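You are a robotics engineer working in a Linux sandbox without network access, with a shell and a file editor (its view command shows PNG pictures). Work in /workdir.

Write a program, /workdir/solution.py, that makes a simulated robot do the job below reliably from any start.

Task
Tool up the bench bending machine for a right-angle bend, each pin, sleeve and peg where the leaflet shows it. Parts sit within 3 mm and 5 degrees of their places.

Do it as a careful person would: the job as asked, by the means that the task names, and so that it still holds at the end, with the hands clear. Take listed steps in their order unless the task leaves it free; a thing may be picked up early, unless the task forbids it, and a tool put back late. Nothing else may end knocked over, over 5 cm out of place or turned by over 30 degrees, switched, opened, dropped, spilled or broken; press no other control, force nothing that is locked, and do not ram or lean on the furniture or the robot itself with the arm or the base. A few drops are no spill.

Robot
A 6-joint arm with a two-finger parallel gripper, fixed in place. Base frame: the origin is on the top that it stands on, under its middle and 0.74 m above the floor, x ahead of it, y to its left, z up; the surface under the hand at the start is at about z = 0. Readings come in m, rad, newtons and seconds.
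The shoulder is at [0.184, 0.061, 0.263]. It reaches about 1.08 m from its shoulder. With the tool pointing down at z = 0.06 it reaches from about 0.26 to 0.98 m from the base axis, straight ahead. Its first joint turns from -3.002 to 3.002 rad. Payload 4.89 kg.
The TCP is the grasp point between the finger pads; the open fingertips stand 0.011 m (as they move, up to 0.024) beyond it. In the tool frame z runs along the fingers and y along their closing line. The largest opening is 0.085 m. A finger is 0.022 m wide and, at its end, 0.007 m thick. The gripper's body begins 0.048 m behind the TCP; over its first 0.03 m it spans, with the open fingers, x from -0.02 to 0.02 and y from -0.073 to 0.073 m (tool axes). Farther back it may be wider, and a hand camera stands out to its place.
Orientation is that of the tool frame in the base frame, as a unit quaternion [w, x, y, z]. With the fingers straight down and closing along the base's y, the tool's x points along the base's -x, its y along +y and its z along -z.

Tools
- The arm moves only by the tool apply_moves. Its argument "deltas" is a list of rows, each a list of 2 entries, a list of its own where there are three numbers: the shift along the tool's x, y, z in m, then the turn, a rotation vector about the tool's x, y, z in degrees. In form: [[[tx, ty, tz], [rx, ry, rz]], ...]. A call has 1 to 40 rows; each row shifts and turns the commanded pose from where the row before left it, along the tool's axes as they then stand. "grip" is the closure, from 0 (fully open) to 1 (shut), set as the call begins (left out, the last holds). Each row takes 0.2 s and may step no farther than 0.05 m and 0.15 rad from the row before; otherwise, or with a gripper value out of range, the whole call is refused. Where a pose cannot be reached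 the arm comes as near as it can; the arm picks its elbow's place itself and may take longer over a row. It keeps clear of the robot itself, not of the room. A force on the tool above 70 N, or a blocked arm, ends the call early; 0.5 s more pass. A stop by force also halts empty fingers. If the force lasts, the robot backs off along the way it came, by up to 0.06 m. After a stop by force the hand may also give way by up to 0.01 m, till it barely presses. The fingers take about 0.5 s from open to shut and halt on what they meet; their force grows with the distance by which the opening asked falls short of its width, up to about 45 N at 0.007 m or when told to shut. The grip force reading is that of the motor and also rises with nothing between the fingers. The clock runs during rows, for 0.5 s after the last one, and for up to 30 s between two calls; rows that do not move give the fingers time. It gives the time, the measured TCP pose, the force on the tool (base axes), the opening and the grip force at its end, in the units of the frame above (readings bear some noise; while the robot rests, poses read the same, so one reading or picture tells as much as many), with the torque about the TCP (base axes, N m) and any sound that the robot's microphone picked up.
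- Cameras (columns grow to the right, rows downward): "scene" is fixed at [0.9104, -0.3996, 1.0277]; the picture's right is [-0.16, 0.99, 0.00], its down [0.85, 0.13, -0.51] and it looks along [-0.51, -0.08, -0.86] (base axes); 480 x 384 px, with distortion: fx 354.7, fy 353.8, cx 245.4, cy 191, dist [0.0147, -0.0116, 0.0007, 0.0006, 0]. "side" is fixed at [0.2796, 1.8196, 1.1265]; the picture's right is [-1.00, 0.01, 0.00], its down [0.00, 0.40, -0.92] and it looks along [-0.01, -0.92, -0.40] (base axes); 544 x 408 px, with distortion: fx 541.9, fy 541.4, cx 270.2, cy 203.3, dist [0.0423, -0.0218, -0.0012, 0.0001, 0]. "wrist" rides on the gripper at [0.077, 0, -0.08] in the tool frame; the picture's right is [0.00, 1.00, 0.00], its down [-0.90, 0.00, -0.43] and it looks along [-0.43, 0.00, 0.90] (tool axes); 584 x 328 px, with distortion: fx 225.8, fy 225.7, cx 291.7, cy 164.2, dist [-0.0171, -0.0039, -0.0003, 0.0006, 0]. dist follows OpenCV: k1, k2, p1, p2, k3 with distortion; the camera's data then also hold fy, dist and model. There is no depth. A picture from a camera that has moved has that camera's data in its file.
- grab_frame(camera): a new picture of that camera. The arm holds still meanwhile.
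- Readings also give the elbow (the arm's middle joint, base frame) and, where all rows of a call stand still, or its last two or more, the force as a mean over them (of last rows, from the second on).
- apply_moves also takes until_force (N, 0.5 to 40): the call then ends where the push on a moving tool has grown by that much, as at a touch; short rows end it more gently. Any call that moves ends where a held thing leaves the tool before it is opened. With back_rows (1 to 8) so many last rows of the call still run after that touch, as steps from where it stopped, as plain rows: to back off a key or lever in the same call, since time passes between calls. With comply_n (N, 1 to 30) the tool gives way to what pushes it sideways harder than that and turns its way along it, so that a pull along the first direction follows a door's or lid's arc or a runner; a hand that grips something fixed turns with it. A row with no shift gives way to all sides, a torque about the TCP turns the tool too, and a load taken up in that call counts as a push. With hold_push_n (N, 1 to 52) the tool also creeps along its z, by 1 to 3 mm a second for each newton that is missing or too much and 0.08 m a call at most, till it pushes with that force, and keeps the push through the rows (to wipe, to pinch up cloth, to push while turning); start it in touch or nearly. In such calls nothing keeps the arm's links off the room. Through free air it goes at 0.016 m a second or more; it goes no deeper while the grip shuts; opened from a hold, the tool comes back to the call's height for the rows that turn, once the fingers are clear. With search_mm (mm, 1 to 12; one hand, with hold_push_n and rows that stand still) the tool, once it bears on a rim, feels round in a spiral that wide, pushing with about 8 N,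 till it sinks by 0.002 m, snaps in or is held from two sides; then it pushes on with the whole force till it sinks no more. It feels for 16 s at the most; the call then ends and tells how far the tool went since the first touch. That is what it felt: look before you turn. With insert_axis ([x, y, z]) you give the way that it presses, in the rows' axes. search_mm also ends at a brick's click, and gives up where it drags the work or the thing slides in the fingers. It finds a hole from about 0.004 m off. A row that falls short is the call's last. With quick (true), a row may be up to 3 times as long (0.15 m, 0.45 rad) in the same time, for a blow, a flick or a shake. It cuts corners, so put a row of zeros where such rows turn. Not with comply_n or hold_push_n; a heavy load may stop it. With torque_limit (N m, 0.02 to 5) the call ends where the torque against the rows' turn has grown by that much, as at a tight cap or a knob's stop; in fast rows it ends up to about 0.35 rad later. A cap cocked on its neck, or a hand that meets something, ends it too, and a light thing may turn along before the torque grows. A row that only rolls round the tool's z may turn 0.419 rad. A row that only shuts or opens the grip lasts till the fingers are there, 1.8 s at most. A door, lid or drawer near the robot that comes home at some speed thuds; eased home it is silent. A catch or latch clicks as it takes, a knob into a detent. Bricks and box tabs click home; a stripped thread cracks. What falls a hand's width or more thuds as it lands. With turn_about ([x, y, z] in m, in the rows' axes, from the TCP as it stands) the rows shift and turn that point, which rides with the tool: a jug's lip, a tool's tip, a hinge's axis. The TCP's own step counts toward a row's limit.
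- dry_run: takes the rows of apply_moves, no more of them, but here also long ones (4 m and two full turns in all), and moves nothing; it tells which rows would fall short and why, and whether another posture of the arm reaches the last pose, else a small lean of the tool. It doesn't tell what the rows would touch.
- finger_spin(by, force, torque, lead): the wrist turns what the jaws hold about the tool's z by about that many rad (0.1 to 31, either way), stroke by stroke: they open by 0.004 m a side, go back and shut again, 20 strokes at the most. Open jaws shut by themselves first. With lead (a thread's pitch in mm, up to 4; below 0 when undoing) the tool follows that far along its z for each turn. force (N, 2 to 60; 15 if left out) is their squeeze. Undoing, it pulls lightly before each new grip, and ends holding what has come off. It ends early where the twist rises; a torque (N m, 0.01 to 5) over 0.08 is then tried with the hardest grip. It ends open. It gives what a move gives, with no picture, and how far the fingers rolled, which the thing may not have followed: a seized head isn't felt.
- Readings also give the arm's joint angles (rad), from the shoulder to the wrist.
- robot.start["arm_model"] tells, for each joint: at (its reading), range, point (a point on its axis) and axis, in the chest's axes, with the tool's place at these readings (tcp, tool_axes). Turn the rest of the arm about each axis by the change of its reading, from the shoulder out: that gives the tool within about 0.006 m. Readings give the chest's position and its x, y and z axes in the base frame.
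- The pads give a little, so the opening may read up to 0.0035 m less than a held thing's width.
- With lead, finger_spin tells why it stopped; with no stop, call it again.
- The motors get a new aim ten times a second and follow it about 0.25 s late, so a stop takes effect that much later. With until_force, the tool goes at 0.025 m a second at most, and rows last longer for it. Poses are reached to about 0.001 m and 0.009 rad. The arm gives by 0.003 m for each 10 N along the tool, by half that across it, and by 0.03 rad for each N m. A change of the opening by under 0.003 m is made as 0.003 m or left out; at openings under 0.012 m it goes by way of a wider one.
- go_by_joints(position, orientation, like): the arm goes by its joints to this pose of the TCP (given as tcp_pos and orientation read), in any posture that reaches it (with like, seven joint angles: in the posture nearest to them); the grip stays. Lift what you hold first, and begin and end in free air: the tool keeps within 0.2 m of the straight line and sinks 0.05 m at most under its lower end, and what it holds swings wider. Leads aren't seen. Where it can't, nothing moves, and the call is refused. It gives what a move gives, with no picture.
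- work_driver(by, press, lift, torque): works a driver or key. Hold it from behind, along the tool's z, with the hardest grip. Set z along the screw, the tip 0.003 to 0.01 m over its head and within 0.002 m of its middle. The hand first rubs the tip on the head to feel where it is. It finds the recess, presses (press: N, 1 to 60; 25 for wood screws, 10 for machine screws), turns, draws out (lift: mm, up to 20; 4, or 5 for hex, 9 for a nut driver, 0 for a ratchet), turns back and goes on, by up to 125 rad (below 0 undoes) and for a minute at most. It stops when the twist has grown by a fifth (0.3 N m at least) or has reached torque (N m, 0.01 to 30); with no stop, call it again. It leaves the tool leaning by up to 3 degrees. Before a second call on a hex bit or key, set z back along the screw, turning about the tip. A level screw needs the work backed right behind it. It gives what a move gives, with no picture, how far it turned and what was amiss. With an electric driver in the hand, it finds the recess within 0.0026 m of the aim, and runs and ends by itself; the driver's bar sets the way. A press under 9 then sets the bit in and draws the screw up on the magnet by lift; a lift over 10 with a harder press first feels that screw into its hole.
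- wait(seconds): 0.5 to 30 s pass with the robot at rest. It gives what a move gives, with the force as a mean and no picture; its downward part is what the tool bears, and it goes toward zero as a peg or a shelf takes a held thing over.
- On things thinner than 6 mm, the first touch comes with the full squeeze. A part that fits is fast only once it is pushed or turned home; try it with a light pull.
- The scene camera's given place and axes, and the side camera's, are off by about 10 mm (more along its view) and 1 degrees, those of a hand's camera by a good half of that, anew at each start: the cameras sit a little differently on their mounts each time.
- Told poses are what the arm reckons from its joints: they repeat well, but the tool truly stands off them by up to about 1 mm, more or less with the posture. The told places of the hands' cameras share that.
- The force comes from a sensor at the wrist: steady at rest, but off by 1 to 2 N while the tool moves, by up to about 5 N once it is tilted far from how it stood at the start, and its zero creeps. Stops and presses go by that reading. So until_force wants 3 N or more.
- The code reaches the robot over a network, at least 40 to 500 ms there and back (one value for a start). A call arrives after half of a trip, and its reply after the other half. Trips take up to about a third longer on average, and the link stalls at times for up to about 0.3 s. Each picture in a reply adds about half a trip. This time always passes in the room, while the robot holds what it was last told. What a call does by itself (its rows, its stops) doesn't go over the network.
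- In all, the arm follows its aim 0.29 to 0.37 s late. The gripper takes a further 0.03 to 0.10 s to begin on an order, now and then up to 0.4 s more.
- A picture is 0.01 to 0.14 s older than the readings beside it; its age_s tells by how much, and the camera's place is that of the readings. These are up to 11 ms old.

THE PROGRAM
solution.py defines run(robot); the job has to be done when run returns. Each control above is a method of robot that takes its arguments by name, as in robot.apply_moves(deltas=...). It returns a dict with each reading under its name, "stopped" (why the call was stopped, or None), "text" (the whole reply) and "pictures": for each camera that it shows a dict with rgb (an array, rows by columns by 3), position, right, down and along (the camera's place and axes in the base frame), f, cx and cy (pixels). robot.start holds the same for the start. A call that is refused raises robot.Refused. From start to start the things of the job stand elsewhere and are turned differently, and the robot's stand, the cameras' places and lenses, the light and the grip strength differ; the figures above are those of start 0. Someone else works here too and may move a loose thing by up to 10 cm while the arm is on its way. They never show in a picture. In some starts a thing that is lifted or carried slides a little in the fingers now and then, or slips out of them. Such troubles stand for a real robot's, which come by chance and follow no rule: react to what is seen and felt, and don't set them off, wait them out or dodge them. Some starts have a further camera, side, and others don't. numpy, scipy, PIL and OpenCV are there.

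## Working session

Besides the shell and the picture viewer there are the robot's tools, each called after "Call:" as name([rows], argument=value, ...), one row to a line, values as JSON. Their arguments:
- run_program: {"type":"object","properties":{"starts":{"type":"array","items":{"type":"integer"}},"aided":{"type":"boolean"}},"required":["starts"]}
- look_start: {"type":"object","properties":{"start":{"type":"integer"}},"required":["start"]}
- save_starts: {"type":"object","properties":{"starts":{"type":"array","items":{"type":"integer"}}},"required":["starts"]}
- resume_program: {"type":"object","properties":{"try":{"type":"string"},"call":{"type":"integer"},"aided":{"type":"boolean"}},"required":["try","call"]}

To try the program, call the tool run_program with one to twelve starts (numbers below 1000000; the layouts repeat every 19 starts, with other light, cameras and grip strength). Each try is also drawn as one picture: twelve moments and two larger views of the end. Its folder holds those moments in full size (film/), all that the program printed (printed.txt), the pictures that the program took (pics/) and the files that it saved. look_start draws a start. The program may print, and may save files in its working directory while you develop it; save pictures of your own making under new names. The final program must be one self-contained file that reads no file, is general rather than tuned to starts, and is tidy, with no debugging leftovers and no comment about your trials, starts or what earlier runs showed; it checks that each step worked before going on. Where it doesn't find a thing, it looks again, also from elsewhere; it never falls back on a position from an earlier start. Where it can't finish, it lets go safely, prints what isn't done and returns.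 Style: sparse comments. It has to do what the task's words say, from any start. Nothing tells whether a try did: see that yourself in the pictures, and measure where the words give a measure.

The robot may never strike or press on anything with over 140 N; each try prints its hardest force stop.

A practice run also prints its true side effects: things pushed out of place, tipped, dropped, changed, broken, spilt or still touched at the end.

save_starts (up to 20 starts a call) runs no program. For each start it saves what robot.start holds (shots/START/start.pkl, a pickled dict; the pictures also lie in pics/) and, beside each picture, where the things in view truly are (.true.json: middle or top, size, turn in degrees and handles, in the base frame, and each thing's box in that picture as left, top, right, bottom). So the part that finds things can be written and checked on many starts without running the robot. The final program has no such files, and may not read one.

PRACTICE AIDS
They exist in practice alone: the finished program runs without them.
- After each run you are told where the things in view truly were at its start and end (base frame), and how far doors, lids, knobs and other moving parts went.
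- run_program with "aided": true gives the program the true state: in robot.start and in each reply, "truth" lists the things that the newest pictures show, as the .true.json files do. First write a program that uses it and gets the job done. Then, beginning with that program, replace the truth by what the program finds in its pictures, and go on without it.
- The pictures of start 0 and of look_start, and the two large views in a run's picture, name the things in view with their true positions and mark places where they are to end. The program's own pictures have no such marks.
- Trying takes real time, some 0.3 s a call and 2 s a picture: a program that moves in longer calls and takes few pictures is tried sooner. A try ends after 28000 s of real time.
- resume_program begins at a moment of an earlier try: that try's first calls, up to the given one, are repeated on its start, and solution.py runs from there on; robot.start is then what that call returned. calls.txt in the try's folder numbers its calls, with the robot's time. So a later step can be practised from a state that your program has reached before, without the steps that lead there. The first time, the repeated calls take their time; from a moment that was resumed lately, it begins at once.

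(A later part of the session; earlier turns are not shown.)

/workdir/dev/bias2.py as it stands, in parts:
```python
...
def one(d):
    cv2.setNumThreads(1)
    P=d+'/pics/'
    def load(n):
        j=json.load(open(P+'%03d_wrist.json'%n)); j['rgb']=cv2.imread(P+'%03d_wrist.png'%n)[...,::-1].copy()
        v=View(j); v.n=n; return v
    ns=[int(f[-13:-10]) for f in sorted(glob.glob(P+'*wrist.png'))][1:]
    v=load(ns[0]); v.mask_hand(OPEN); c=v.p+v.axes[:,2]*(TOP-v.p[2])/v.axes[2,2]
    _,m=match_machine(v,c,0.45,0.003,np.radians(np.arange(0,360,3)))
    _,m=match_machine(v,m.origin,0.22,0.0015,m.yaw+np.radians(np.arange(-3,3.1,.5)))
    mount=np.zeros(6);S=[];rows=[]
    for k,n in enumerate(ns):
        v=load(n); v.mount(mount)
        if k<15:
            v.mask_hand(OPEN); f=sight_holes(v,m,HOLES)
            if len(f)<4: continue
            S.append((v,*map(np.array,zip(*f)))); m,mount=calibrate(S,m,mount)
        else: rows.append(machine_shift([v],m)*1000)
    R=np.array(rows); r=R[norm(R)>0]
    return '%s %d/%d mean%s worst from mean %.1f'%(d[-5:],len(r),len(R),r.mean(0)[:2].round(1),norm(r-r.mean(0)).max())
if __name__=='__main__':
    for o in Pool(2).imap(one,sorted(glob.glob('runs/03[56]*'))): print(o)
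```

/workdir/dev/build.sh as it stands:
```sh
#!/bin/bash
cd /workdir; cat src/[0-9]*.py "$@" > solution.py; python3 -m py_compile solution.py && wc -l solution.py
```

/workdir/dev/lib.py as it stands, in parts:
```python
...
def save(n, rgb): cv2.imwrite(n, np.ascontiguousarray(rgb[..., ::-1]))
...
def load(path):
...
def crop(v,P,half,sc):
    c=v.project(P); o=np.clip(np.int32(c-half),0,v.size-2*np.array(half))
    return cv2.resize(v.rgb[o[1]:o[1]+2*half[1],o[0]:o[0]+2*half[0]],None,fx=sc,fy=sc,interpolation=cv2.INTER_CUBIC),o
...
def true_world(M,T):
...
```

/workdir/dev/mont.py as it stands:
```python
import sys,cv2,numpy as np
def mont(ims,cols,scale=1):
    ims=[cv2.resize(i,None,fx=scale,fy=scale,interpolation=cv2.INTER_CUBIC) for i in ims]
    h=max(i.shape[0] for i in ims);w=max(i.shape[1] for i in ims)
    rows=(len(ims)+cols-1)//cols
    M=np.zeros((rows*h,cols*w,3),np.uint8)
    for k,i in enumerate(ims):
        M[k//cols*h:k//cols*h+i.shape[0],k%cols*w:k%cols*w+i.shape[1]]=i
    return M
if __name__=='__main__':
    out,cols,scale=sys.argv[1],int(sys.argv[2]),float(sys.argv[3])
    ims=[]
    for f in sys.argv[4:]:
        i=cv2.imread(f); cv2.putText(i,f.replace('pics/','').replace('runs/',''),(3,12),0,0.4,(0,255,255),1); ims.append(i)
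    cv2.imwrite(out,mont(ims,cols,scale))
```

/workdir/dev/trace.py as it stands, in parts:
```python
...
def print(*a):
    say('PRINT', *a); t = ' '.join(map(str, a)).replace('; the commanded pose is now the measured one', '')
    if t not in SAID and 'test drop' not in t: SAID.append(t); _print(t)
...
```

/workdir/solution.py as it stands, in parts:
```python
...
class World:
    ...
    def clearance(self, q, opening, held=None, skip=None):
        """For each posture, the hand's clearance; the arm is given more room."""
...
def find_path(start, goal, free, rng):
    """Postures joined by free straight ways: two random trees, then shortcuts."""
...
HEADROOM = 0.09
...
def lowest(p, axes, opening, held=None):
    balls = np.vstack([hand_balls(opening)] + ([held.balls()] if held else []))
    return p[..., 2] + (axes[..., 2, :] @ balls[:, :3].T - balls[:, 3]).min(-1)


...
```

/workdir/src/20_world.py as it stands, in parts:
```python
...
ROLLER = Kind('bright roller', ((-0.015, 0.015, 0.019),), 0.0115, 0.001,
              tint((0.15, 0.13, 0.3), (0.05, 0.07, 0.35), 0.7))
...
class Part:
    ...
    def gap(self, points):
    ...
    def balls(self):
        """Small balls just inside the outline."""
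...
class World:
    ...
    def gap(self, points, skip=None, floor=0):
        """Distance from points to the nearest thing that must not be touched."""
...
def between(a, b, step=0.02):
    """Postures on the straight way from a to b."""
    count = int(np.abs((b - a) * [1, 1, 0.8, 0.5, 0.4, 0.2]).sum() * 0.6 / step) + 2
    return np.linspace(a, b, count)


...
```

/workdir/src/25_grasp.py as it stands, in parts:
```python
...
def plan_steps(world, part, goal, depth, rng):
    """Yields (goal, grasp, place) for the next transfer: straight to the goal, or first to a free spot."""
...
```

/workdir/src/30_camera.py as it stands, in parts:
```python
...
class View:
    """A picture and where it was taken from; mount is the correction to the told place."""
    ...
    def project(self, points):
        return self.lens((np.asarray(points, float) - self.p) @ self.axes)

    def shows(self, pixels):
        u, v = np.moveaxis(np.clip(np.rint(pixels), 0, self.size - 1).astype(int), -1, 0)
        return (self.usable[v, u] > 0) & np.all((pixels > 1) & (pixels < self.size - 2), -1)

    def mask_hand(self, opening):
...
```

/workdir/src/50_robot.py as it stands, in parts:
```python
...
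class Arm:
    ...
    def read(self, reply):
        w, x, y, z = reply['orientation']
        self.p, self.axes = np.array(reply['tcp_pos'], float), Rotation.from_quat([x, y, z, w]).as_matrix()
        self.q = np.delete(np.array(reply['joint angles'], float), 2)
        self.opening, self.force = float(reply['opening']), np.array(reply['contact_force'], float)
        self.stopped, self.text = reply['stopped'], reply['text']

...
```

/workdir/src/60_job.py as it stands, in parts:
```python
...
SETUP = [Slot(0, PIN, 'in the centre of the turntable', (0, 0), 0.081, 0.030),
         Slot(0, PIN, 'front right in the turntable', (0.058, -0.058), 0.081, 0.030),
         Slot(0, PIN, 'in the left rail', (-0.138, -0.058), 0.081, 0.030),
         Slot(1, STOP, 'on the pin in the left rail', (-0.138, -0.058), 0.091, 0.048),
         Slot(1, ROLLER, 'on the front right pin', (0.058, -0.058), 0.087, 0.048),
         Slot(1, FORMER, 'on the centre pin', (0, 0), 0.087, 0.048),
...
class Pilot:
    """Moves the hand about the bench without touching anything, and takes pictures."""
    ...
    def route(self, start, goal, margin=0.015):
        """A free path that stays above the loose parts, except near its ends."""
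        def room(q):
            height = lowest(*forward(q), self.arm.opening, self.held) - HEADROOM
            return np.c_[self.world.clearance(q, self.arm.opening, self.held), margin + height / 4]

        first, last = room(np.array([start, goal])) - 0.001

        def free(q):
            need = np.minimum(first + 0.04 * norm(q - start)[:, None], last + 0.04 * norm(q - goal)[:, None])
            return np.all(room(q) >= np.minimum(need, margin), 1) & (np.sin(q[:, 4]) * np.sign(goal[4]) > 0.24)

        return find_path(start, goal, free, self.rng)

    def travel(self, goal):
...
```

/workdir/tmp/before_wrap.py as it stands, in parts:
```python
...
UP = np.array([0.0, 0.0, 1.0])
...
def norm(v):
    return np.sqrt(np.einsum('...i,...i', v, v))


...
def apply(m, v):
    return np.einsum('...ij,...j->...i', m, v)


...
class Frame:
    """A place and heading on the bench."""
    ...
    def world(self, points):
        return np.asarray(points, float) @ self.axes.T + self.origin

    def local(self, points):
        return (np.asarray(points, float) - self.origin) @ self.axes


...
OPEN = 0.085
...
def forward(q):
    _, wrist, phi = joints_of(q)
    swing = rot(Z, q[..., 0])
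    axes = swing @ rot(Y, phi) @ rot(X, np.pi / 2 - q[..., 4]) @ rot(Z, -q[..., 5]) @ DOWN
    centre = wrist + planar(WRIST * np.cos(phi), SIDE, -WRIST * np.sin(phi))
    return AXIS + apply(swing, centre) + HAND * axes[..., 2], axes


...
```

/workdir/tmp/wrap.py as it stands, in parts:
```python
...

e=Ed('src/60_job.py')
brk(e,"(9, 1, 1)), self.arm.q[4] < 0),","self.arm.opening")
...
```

```bash
cd /workdir && cat > dev/carry.py <<'E'
exec(open('dev/lib.py').read())
from types import SimpleNamespace as NS
W=pickle.load(open('tmp/worlds.pkl','rb')); ALL=[]; t0=time.time()
for s in range(19):
    w=true_world(Frame(*W[s][0]),W[s][1]); out=[]; rng=np.random.default_rng(0)
    for slot in SETUP:
        goal=Part(slot.kind,w.machine.world([*slot.place,slot.height]))
        L=[p for p in w.parts if p.kind is slot.kind and p.centre[2]<.06]
        if not L: out.append('-'); continue
        p=min(L,key=lambda part:-w.gap(part.centre[None]+0.03*UP,part)[0]); o=''
        for it in range(3):
            st=next(plan_steps(w,p,goal,slot.depth,rng),None)
            if not st: o+='STUCK'; break
            w.parts.remove(p); g,pl=st[1:]
            J=Pilot.__new__(Pilot); J.world=w; J.held=g.held; J.rng=rng; J.arm=NS(opening=g.held.span)
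            path=J.route(g.entry,pl.entry)
            if path is None: o+='NOWAY'
            else:
                q=np.vstack([between(a,b) for a,b in zip(path,path[1:])]); P,A=forward(q); b=g.held.balls()
                low=P[:,2]+(A[:,2,:]@b[:,:3].T-b[:,3]).min(1); c=P+apply(A,g.held.centre); l=w.machine.local(c)
                edge=np.min([l[:,0]+.66,.6-l[:,0],l[:,1]+.39,.39-l[:,1]],0)
                length=norm(np.diff(c,axis=0)).sum()
                ALL.append((low[0],low[-1],low.max(),length,norm(c[0]-c[-1]),min(edge[0],edge[-1])-edge.min()))
                o+='%d/%d/%d n%d x%.1f|'%(low[0]*100,low.max()*100,low[-1]*100,len(path),length/norm(c[0]-c[-1]))
            p=st[0]; w.parts.append(p)
            if p is goal: break
        out.append(o)
    print(s,' '.join(out),flush=True)
A=np.array(ALL); print(A.mean(0),np.percentile(A,90,0),A.max(0),time.time()-t0)
E
OMP_NUM_THREADS=1 python3 dev/carry.py
```

```text
0 4/13/11 n5 x1.1| 4/12/11 n3 x1.1| 4/11/11 n7 x1.1| 6/16/16 n6 x1.2| 8/15/15 n3 x1.0| 7/16/16 n7 x1.1| 5/11/11 n3 x1.1|
1 4/11/11 n3 x1.1| 4/11/11 n5 x1.1| 4/11/11 n6 x1.3| 8/16/15 n4 x1.1| 8/16/16 n6 x1.0| 8/17/15 n4 x1.1| 5/11/11 n7 x1.3|
2 4/12/11 n3 x1.1| 7/17/11 n5 x1.2| 4/11/11 n5 x1.2| 7/16/16 n5 x1.2| 8/16/15 n6 x1.0| 8/16/15 n5 x1.1| 7/11/11 n4 x1.1|
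3 4/11/11 n5 x1.1| 4/12/11 n7 x1.3| 4/11/11 n5 x1.6| 8/17/15 n4 x1.1| 7/15/15 n4 x1.0| 7/15/15 n3 x1.2| 7/11/11 n6 x1.0|
4 4/11/11 n5 x1.1| 4/12/11 n4 x1.1| 7/11/11 n6 x1.0| 8/16/16 n4 x1.2| 8/15/15 n5 x1.1| 8/16/16 n7 x1.1| 4/57/3 n5 x4.4|8/13/11 n5 x1.1|
5 4/11/11 n3 x1.1| 4/11/11 n5 x1.1| 4/11/11 n5 x1.1| 7/16/16 n5 x1.1| 7/19/15 n8 x1.3| 7/16/16 n5 x1.2| 5/17/11 n7 x1.3|
6 4/11/11 n5 x1.1| 4/13/11 n5 x1.1| 4/11/11 n5 x1.1| 7/17/15 n4 x1.2| 8/15/15 n4 x1.0| 7/15/15 n4 x1.1| 7/21/11 n3 x1.6|
7 4/11/11 n3 x1.1| 4/11/11 n5 x1.1| 4/13/11 n5 x1.1| 7/19/16 n4 x1.2| 8/16/16 n4 x1.0| 7/16/15 n7 x1.3| 5/11/11 n3 x1.1|
8 4/12/11 n3 x1.1| 4/11/11 n4 x1.1| 7/11/11 n6 x1.1| 8/15/15 n5 x1.1| 8/16/16 n7 x1.2| 8/16/16 n5 x1.1| 5/11/11 n3 x1.1|
9 4/12/11 n3 x1.1| 4/11/11 n5 x1.1| 4/12/11 n5 x1.1| 8/16/16 n5 x1.1| 8/16/16 n5 x1.0| 7/15/15 n5 x1.0| 5/12/11 n4 x1.0|
10 4/12/11 n5 x1.1| 4/14/11 n7 x1.2| 8/13/11 n8 x1.3| 8/15/15 n6 x1.1| 8/16/16 n4 x1.2| 7/16/16 n8 x1.0| 8/9/3 n5 x1.0|8/18/4 n7 x8.5|8/16/11 n6 x1.3|
11 4/12/11 n5 x1.1| 7/12/11 n5 x1.1| 4/11/11 n4 x1.6| 7/17/16 n7 x1.1| 8/16/16 n5 x1.0| 8/16/16 n5 x1.0| 5/12/11 n6 x1.1|
12 4/11/11 n3 x1.1| 4/13/11 n5 x1.1| 4/11/11 n4 x1.2| 7/15/15 n3 x1.2| 8/15/15 n5 x1.1| 7/16/16 n5 x1.2| 8/19/4 n5 x2.0|8/21/11 n6 x1.8|
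13 4/11/11 n5 x1.1| 4/11/11 n4 x1.1| 4/11/11 n5 x1.0| 7/15/15 n4 x1.1| 8/16/16 n5 x1.1| 7/17/16 n7 x1.1| 7/11/11 n7 x1.1|
14 4/11/11 n5 x1.1| 4/12/11 n8 x1.1| 7/12/11 n8 x1.0| 6/16/16 n5 x1.3| 4/16/16 n5 x1.2| 7/16/15 n5 x1.1| 5/11/11 n8 x1.4|
15 4/11/11 n5 x1.1| 4/13/11 n7 x1.2| 4/11/11 n5 x1.1| 7/16/16 n4 x1.2| 8/16/16 n7 x1.1| 7/16/16 n5 x1.1| 7/11/11 n4 x1.0|
16 7/12/11 n3 x1.1| 4/19/11 n5 x1.2| 4/11/11 n5 x1.6| 6/16/16 n6 x1.1| 7/16/16 n5 x1.2| 7/16/16 n5 x1.0| 5/11/11 n6 x1.4|
17 4/11/11 n3 x1.1| 4/11/11 n5 x1.1| 7/13/11 n6 x1.1| 7/15/15 n7 x1.1| 8/16/16 n6 x1.0| 8/15/15 n5 x1.0| 8/10/3 n6 x1.1|8/19/11 n8 x1.3|
18 4/11/11 n3 x1.1| 4/12/11 n4 x1.1| 4/11/11 n5 x1.2| 7/16/15 n5 x1.2| 8/16/16 n6 x1.1| 7/16/16 n4 x1.2| 8/15/3 n5 x1.4|8/17/11 n5 x1.1|
[0.0658 0.1286 0.1457 0.3559 0.3034 0.0048] [0.0834 0.16   0.1713 0.4929 0.4314 0.0175] [0.0869 0.16   0.5784 1.2509 0.5331 0.058 ] 114.57844829559326
```

```bash
cd /workdir && python3 - <<'E'
def sub(f,a,b):
    s=open(f).read(); assert s.count(a)==1,(f,a,s.count(a)); open(f,'w').write(s.replace(a,b))
sub('src/60_job.py','''        """A free path that stays above the loose parts, except near its ends."""
        def room(q):
            height = lowest(*forward(q), self.arm.opening, self.held) - HEADROOM
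            return np.c_[self.world.clearance(q, self.arm.opening, self.held), margin + height / 4]
''','''        """A free path that stays above the loose parts, except near its ends, and lifts no part needlessly high."""
        def height(q):
            return lowest(*forward(q), self.arm.opening, self.held)

        def room(q):
            return np.c_[self.world.clearance(q, self.arm.opening, self.held), margin + (height(q) - HEADROOM) / 4]
''')
sub('src/60_job.py','''        return find_path(start, goal, free, self.rng)
''','''        def peak(path):
            return max(height(between(a, b)).max() for a, b in zip(path, path[1:]))

        best = find_path(start, goal, free, self.rng)
        for _ in range(5):
            if self.held and best and peak(best) > max(height(start), height(goal)) + 0.01:
                best = min(best, find_path(start, goal, free, self.rng) or best, key=peak)
        return best
''')
E
dev/build.sh; awk 'length>120' solution.py; OMP_NUM_THREADS=1 python3 dev/carry.py
```

```text
1902 solution.py
0 4/13/11 n5 x1.1| 4/12/11 n6 x1.1| 4/11/11 n4 x1.1| 6/16/16 n6 x1.2| 8/15/15 n5 x1.1| 7/16/16 n5 x1.1| 5/11/11 n4 x1.2|
1 4/11/11 n3 x1.1| 4/11/11 n5 x1.1| 4/11/11 n6 x1.3| 8/16/15 n4 x1.1| 8/16/16 n6 x1.0| 8/15/15 n5 x1.1| 5/11/11 n3 x1.1|
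2 4/12/11 n3 x1.1| 7/14/11 n5 x1.1| 4/11/11 n4 x1.4| 7/16/16 n7 x1.3| 8/16/15 n4 x1.0| 8/15/15 n4 x1.1| 7/11/11 n5 x1.1|
3 4/11/11 n5 x1.1| 4/12/11 n7 x1.3| 4/11/11 n5 x1.6| 8/15/15 n5 x1.1| 7/15/15 n5 x1.0| 7/16/15 n5 x1.1| 7/11/11 n6 x1.1|
4 4/11/11 n5 x1.1| 4/12/11 n3 x1.1| 7/11/11 n5 x1.0| 8/16/16 n4 x1.2| 8/16/15 n5 x1.1| 8/16/16 n4 x1.1| 4/10/3 n6 x1.5|8/13/11 n4 x1.1|
5 4/11/11 n3 x1.1| 4/11/11 n5 x1.1| 4/11/11 n5 x1.1| 7/16/16 n5 x1.1| 7/15/15 n4 x1.2| 7/16/16 n5 x1.1| 5/12/11 n8 x1.3|
6 4/11/11 n5 x1.1| 4/11/11 n5 x1.1| 4/11/11 n5 x1.1| 7/16/15 n3 x1.2| 8/15/15 n6 x1.1| 7/15/15 n5 x1.2| 7/11/11 n6 x1.1|
7 4/11/11 n3 x1.1| 4/11/11 n5 x1.1| 4/11/11 n4 x1.1| 7/16/16 n4 x1.1| 8/16/16 n6 x1.1| 7/15/15 n6 x1.0| 5/11/11 n5 x1.1|
8 4/12/11 n3 x1.1| 4/11/11 n5 x1.1| 7/11/11 n4 x1.1| 8/15/15 n6 x1.1| 8/16/16 n5 x1.2| 8/16/16 n4 x1.1| 5/11/11 n9 x1.5|
9 4/12/11 n5 x1.1| 4/11/11 n4 x1.1| 4/11/11 n4 x1.1| 8/16/16 n4 x1.2| 8/16/16 n3 x1.0| 7/16/15 n7 x1.1| 5/11/11 n8 x1.1|
10 4/12/11 n6 x1.2| 4/11/11 n4 x1.0| 8/15/11 n5 x2.2| 8/15/15 n3 x1.1| 8/16/16 n3 x1.1| 7/16/16 n4 x1.0| 8/9/3 n5 x1.0|8/13/4 n5 x6.3|8/14/11 n7 x1.3|
11 4/12/11 n3 x1.1| 7/12/11 n5 x1.1| 4/11/11 n5 x1.2| 7/16/16 n5 x1.1| 8/16/16 n4 x1.0| 8/16/16 n7 x1.1| 5/11/11 n6 x1.2|
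12 4/11/11 n3 x1.1| 4/13/11 n5 x1.1| 4/11/11 n7 x1.1| 7/16/16 n7 x1.2| 8/15/15 n4 x1.1| 7/16/16 n5 x1.1| 8/10/4 n6 x1.3|8/11/11 n6 x1.3|
13 4/11/11 n5 x1.1| 4/11/11 n4 x1.1| 4/11/11 n5 x1.0| 7/15/15 n4 x1.1| 8/16/16 n5 x1.1| 7/16/16 n5 x1.0| 7/11/11 n6 x1.1|
14 4/11/11 n5 x1.1| 4/12/11 n8 x1.1| 7/11/11 n5 x1.0| 6/16/16 n5 x1.2| 4/16/16 n5 x1.1| 7/15/15 n4 x1.1| 5/11/11 n6 x1.2|
15 4/11/11 n5 x1.1| 4/11/11 n3 x1.0| 4/11/11 n5 x1.0| 7/16/16 n5 x1.2| 8/16/16 n5 x1.0| 7/16/16 n5 x1.1| 7/11/11 n6 x1.1|
16 7/12/11 n3 x1.1| 4/17/11 n4 x1.1| 4/11/11 n5 x1.7| 6/16/16 n4 x1.1| 7/16/16 n5 x1.1| 7/16/16 n6 x1.0| 5/11/11 n4 x1.1|
17 4/11/11 n3 x1.1| 4/11/11 n5 x1.1| 7/11/11 n4 x1.1| 7/15/15 n5 x1.2| 8/16/16 n5 x1.0| 8/16/15 n5 x1.0| 8/9/3 n5 x1.1|8/15/11 n4 x1.5|
18 4/11/11 n3 x1.1| 4/11/11 n3 x1.1| 4/11/11 n5 x1.2| 7/16/15 n4 x1.1| 8/16/16 n4 x1.0| 7/16/16 n4 x1.1| 8/11/3 n5 x1.2|8/12/11 n6 x1.2|
[0.0658 0.1286 0.1356 0.3435 0.3034 0.0052] [0.0834 0.16   0.1613 0.4901 0.4314 0.0161] [0.0869 0.16   0.1752 0.6355 0.5331 0.138 ] 132.4140772819519
```

```bash
cd /workdir && dev/build.sh && cp solution.py tmp/final_v4.py && md5sum solution.py
```

```text
1902 solution.py
c349742908ac69d4b2924b573128770b  solution.py
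```

Call:
run_program(starts=[81019,92001,92002,92003,92004,92005,92006,92007,92008,92009])

```text
start 81019: the program ran to its end; ended at 1384 s after 533 calls; force stops 0; side effects: none; picture: runs/042_start81019/film.png
truly, at the start (base frame, m): hardened pin middle [0.541, -0.649, 0.039], turned -84.0 degrees; large former middle [0.284, -0.38, 0.015], turned 37.0 degrees; hardened pin middle [0.452, -0.516, 0.039], turned 7.0 degrees; bright roller middle [-0.021, -0.369, 0.015], turned -135.0 degrees; hardened pin middle [0.31, -0.726, 0.039], turned -103.0 degrees; stop sleeve middle [-0.078, -0.327, 0.019], turned -48.0 degrees; angle peg middle [0.391, -0.724, 0.03], turned 134.0 degrees; pin holder middle [0.429, -0.723, 0.014], turned 134.0 degrees
truly, at the end (base frame, m): hardened pin middle [0.177, -0.461, 0.081], turned -115.0 degrees; large former middle [0.177, -0.543, 0.087], turned 10.0 degrees; hardened pin middle [0.176, -0.543, 0.081], turned -18.0 degrees; bright roller middle [-0.199, -0.294, 0.015], turned -95.0 degrees; hardened pin middle [0.314, -0.602, 0.081], turned -106.0 degrees; stop sleeve middle [0.314, -0.603, 0.091], turned 15.0 degrees; angle peg middle [0.094, -0.623, 0.074], turned 119.0 degrees; pin holder middle [0.429, -0.723, 0.014], turned 134.0 degrees
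The bright roller on the front right pin: stopped on the way: stopped in row 9: the held thing left the tool; the commanded pose is now the measured one
The bright roller on the front right pin: it was not found
The bright roller on the front right pin: it was not found
The large former on the centre pin: something is in the way of the fingers
The large former on the centre pin: it slipped out of the fingers
The bright roller on the front right pin: it was not found
The bright roller on the front right pin: it was not found
The bright roller on the front right pin: it was not found
Not done: bright roller on the front right pin

start 92001: the program ran to its end; ended at 367 s after 182 calls; force stops 0; side effects: none; picture: runs/042_start92001/film.png
truly, at the start (base frame, m): hardened pin middle [0.541, -0.649, 0.039], turned -84.0 degrees; large former middle [0.284, -0.38, 0.015], turned 37.0 degrees; hardened pin middle [0.452, -0.516, 0.039], turned 7.0 degrees; bright roller middle [-0.021, -0.369, 0.015], turned -135.0 degrees; hardened pin middle [0.31, -0.726, 0.039], turned -103.0 degrees; stop sleeve middle [-0.078, -0.327, 0.019], turned -48.0 degrees; angle peg middle [0.391, -0.724, 0.03], turned 134.0 degrees; leaflet middle [-0.273, -0.404, 0.133], turned 140.0 degrees
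truly, at the end (base frame, m): hardened pin middle [0.177, -0.461, 0.081], turned -109.0 degrees; large former middle [0.176, -0.543, 0.087], turned 28.0 degrees; hardened pin middle [0.176, -0.543, 0.081], turned -20.0 degrees; bright roller middle [0.176, -0.462, 0.087], turned -93.0 degrees; hardened pin middle [0.314, -0.601, 0.081], turned -103.0 degrees; stop sleeve middle [0.314, -0.601, 0.091], turned 17.0 degrees; angle peg middle [0.095, -0.624, 0.074], turned 106.0 degrees; pin holder middle [0.429, -0.723, 0.014], turned 134.0 degrees

start 92002: the program ran to its end; ended at 486 s after 221 calls; force stops 0; side effects: none; picture: runs/042_start92002/film.png
truly, at the start (base frame, m): hardened pin middle [0.522, -0.615, 0.039], turned 104.0 degrees; large former middle [0.009, -0.285, 0.015], turned -67.0 degrees; hardened pin middle [0.406, -0.697, 0.043], turned 131.0 degrees; bright roller middle [0.197, -0.271, 0.015], turned -96.0 degrees; hardened pin middle [0.503, -0.682, 0.039], turned -118.0 degrees; stop sleeve middle [0.001, -0.394, 0.019], turned -143.0 degrees; leaflet middle [-0.225, -0.492, 0.133], turned 134.0 degrees
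truly, at the end (base frame, m): hardened pin middle [0.191, -0.427, 0.081], turned 80.0 degrees; large former middle [0.191, -0.509, 0.087], turned 10.0 degrees; hardened pin middle [0.33, -0.566, 0.081], turned 126.0 degrees; bright roller middle [0.191, -0.428, 0.087], turned -95.0 degrees; hardened pin middle [0.191, -0.509, 0.081], turned -137.0 degrees; stop sleeve middle [0.329, -0.565, 0.091], turned -39.0 degrees; angle peg middle [0.111, -0.59, 0.074], turned -114.0 degrees; pin holder middle [0.402, -0.735, 0.014], turned 131.0 degrees

start 92003: the program ran to its end; ended at 544 s after 246 calls; force stops 0; side effects: none; picture: runs/042_start92003/film.png
truly, at the start (base frame, m): hardened pin middle [0.478, -0.712, 0.039], turned 42.0 degrees; large former middle [-0.132, -0.297, 0.015], turned -39.0 degrees; hardened pin middle [0.464, -0.596, 0.039], turned -103.0 degrees; bright roller middle [0.106, -0.234, 0.015], turned -132.0 degrees; hardened pin middle [0.471, -0.643, 0.039], turned 142.0 degrees; stop sleeve middle [-0.08, -0.371, 0.019], turned 89.0 degrees; angle peg middle [0.393, -0.53, 0.024], turned -25.0 degrees
truly, at the end (base frame, m): hardened pin middle [0.276, -0.604, 0.081], turned 16.0 degrees; large former middle [0.148, -0.527, 0.087], turned 34.0 degrees; hardened pin middle [0.148, -0.528, 0.081], turned -133.0 degrees; bright roller middle [0.16, -0.446, 0.087], turned -105.0 degrees; hardened pin middle [0.16, -0.447, 0.081], turned 107.0 degrees; stop sleeve middle [0.276, -0.605, 0.091], turned 155.0 degrees; angle peg middle [0.055, -0.596, 0.074], turned -63.0 degrees; pin holder middle [0.373, -0.74, 0.014], turned 127.0 degrees
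The pin in the centre of the turntable: stopped on the way: stopped in row 12: the held thing left the tool; the commanded pose is now the measured one

start 92004: the program ran to its end; ended at 742 s after 271 calls; force stops 0; side effects: none; picture: runs/042_start92004/film.png
truly, at the start (base frame, m): hardened pin middle [0.496, -0.531, 0.039], turned -68.0 degrees; large former middle [-0.072, -0.34, 0.015], turned 10.0 degrees; hardened pin middle [0.422, -0.424, 0.039], turned 159.0 degrees; bright roller middle [0.229, -0.346, 0.015], turned -112.0 degrees; hardened pin middle [0.403, -0.776, 0.039], turned -126.0 degrees; stop sleeve middle [-0.146, -0.264, 0.019], turned 145.0 degrees; angle peg middle [0.238, -0.748, 0.03], turned 140.0 degrees; pin holder middle [0.276, -0.743, 0.014], turned 140.0 degrees
truly, at the end (base frame, m): hardened pin middle [0.235, -0.572, 0.081], turned -90.0 degrees; large former middle [0.1, -0.506, 0.087], turned 39.0 degrees; hardened pin middle [0.105, -0.425, 0.081], turned 117.0 degrees; bright roller middle [0.105, -0.425, 0.087], turned -130.0 degrees; hardened pin middle [0.1, -0.506, 0.081], turned -156.0 degrees; stop sleeve middle [0.235, -0.573, 0.091], turned -147.0 degrees; angle peg middle [0.015, -0.582, 0.074], turned 117.0 degrees; pin holder middle [0.276, -0.743, 0.014], turned 140.0 degrees
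The large former on the centre pin: it slipped out of the fingers
The large former on the centre pin: it cannot be taken
The large former on the centre pin: it cannot be taken
The large former on the centre pin: the fingers missed

start 92005: the program ran to its end; ended at 439 s after 195 calls; force stops 0; side effects: none; picture: runs/042_start92005/film.png
truly, at the start (base frame, m): hardened pin middle [0.417, -0.656, 0.039], turned 60.0 degrees; large former middle [-0.148, -0.3, 0.015], turned 64.0 degrees; hardened pin middle [0.442, -0.603, 0.039], turned 14.0 degrees; bright roller middle [0.238, -0.457, 0.015], turned 31.0 degrees; hardened pin middle [0.208, -0.91, 0.039], turned -102.0 degrees; stop sleeve middle [-0.04, -0.393, 0.019], turned -10.0 degrees; angle peg middle [0.171, -0.871, 0.024], turned 163.0 degrees
truly, at the end (base frame, m): hardened pin middle [0.095, -0.533, 0.081], turned 32.0 degrees; large former middle [0.08, -0.614, 0.087], turned 128.0 degrees; hardened pin middle [0.08, -0.614, 0.081], turned -18.0 degrees; bright roller middle [0.095, -0.533, 0.087], turned 19.0 degrees; hardened pin middle [0.207, -0.694, 0.081], turned -100.0 degrees; stop sleeve middle [0.207, -0.694, 0.091], turned 48.0 degrees; angle peg middle [-0.013, -0.679, 0.074], turned 151.0 degrees; pin holder middle [0.3, -0.833, 0.014], turned 125.0 degrees

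start 92006: the program ran to its end; ended at 507 s after 199 calls; force stops 0; side effects: none; picture: runs/042_start92006/film.png
truly, at the start (base frame, m): hardened pin middle [0.539, -0.465, 0.039], turned -113.0 degrees; large former middle [0.097, -0.29, 0.015], turned 150.0 degrees; hardened pin middle [0.562, -0.604, 0.043], turned 146.0 degrees; bright roller middle [-0.023, -0.24, 0.015], turned 74.0 degrees; hardened pin middle [0.665, -0.739, 0.039], turned 112.0 degrees; stop sleeve middle [0.006, -0.44, 0.019], turned -20.0 degrees; angle peg middle [0.465, -0.762, 0.024], turned -164.0 degrees; leaflet middle [-0.156, -0.562, 0.133], turned 145.0 degrees
truly, at the end (base frame, m): hardened pin middle [0.267, -0.439, 0.081], turned -143.0 degrees; large former middle [0.283, -0.519, 0.087], turned -175.0 degrees; hardened pin middle [0.43, -0.547, 0.081], turned 136.0 degrees; bright roller middle [0.267, -0.439, 0.087], turned 154.0 degrees; hardened pin middle [0.283, -0.519, 0.081], turned 84.0 degrees; stop sleeve middle [0.43, -0.547, 0.091], turned 31.0 degrees; angle peg middle [0.22, -0.614, 0.074], turned 177.0 degrees; pin holder middle [0.568, -0.642, 0.014], turned 146.0 degrees
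The large former on the centre pin: something is in the way of the fingers

start 92007: the program ran to its end; ended at 416 s after 186 calls; force stops 0; side effects: none; picture: runs/042_start92007/film.png
truly, at the start (base frame, m): hardened pin middle [0.583, -0.701, 0.039], turned 40.0 degrees; large former middle [-0.009, -0.323, 0.015], turned -123.0 degrees; hardened pin middle [0.48, -0.46, 0.039], turned 18.0 degrees; bright roller middle [0.282, -0.262, 0.015], turned -152.0 degrees; hardened pin middle [0.435, -0.758, 0.039], turned 110.0 degrees; stop sleeve middle [-0.129, -0.381, 0.019], turned -10.0 degrees; angle peg middle [0.501, -0.558, 0.024], turned 56.0 degrees
truly, at the end (base frame, m): hardened pin middle [0.183, -0.506, 0.081], turned 10.0 degrees; large former middle [0.183, -0.506, 0.087], turned -77.0 degrees; hardened pin middle [0.175, -0.424, 0.081], turned -15.0 degrees; bright roller middle [0.175, -0.424, 0.087], turned -170.0 degrees; hardened pin middle [0.327, -0.548, 0.081], turned 110.0 degrees; stop sleeve middle [0.326, -0.548, 0.091], turned 45.0 degrees; angle peg middle [0.11, -0.594, 0.074], turned 24.0 degrees; pin holder middle [0.454, -0.657, 0.014], turned 141.0 degrees

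start 92008: the program ran to its end; ended at 558 s after 239 calls; force stops 0; side effects: none; picture: runs/042_start92008/film.png
truly, at the start (base frame, m): hardened pin middle [0.664, 0.126, 0.039], turned 35.0 degrees; large former middle [0.49, 0.107, 0.015], turned -164.0 degrees; hardened pin middle [0.668, 0.05, 0.01], turned 5.0 degrees; bright roller middle [0.243, -0.199, 0.015], turned 118.0 degrees; hardened pin middle [0.738, -0.191, 0.039], turned 49.0 degrees; stop sleeve middle [0.11, -0.23, 0.019], turned -59.0 degrees; angle peg middle [0.708, -0.093, 0.024], turned 82.0 degrees; leaflet middle [0.119, -0.432, 0.133], turned -180.0 degrees
truly, at the end (base frame, m): hardened pin middle [0.412, -0.078, 0.081], turned 0.0 degrees; large former middle [0.477, -0.128, 0.087], turned 163.0 degrees; hardened pin middle [0.607, -0.053, 0.081], turned -20.0 degrees; bright roller middle [0.412, -0.079, 0.087], turned 164.0 degrees; hardened pin middle [0.477, -0.128, 0.081], turned 42.0 degrees; stop sleeve middle [0.607, -0.052, 0.091], turned -39.0 degrees; angle peg middle [0.492, -0.242, 0.074], turned -106.0 degrees; pin holder middle [0.773, -0.034, 0.014], turned -172.0 degrees

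start 92009: the program ran to its end; ended at 460 s after 197 calls; force stops 0; side effects: none; picture: runs/042_start92009/film.png
truly, at the start (base frame, m): hardened pin middle [0.506, -0.512, 0.039], turned -132.0 degrees; large former middle [0.067, -0.323, 0.015], turned -18.0 degrees; hardened pin middle [0.457, -0.629, 0.043], turned 154.0 degrees; bright roller middle [0.408, -0.307, 0.015], turned 158.0 degrees; hardened pin middle [0.574, -0.623, 0.039], turned -45.0 degrees; stop sleeve middle [-0.063, -0.344, 0.019], turned 139.0 degrees; angle peg middle [0.403, -0.7, 0.03], turned 49.0 degrees; pin holder middle [0.468, -0.665, 0.014], turned 154.0 degrees
truly, at the end (base frame, m): hardened pin middle [0.386, -0.549, 0.081], turned -145.0 degrees; large former middle [0.243, -0.505, 0.087], turned 19.0 degrees; hardened pin middle [0.235, -0.424, 0.081], turned 139.0 degrees; bright roller middle [0.236, -0.424, 0.087], turned 133.0 degrees; hardened pin middle [0.243, -0.506, 0.081], turned -70.0 degrees; stop sleeve middle [0.386, -0.55, 0.091], turned -148.0 degrees; angle peg middle [0.17, -0.594, 0.074], turned 26.0 degrees; pin holder middle [0.468, -0.665, 0.014], turned 154.0 degrees
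```

```bash
cd /workdir && cat > dev/lost.py <<'E'
exec(open('dev/lib.py').read())
P='runs/042_start81019/pics/'
def loadp(n):
    d=json.load(open(P+'%03d_wrist.json'%n)); d['rgb']=cv2.imread(P+'%03d_wrist.png'%n)[...,::-1].copy()
    v=View(d); v.mask_hand(OPEN); v.n=n; return v
ns=sorted(int(f.split('/')[-1].split('_')[0]) for f in glob.glob(P+'*wrist.png'))[1:]
T=Part(ROLLER,[-.199,-.294,.015])
if __name__=='__main__':
    ims=[]
    for n in ns:
        v=loadp(n)
        if v.shows(v.project(T.centre)) and (T.centre-v.p)@v.axes[:,2]>0:
            im,o=crop(v,T.centre,(36,36),2.5); im=im.copy(); cv2.putText(im,'%d %.2f'%(n,norm(v.p-T.centre)),(2,12),0,.45,(255,255,0),1); ims.append(im)
    print(len(ns),len(ims)); save('tmp/lost.png',mont(ims,10))
E
python3 dev/lost.py
```

```text
204 79
```

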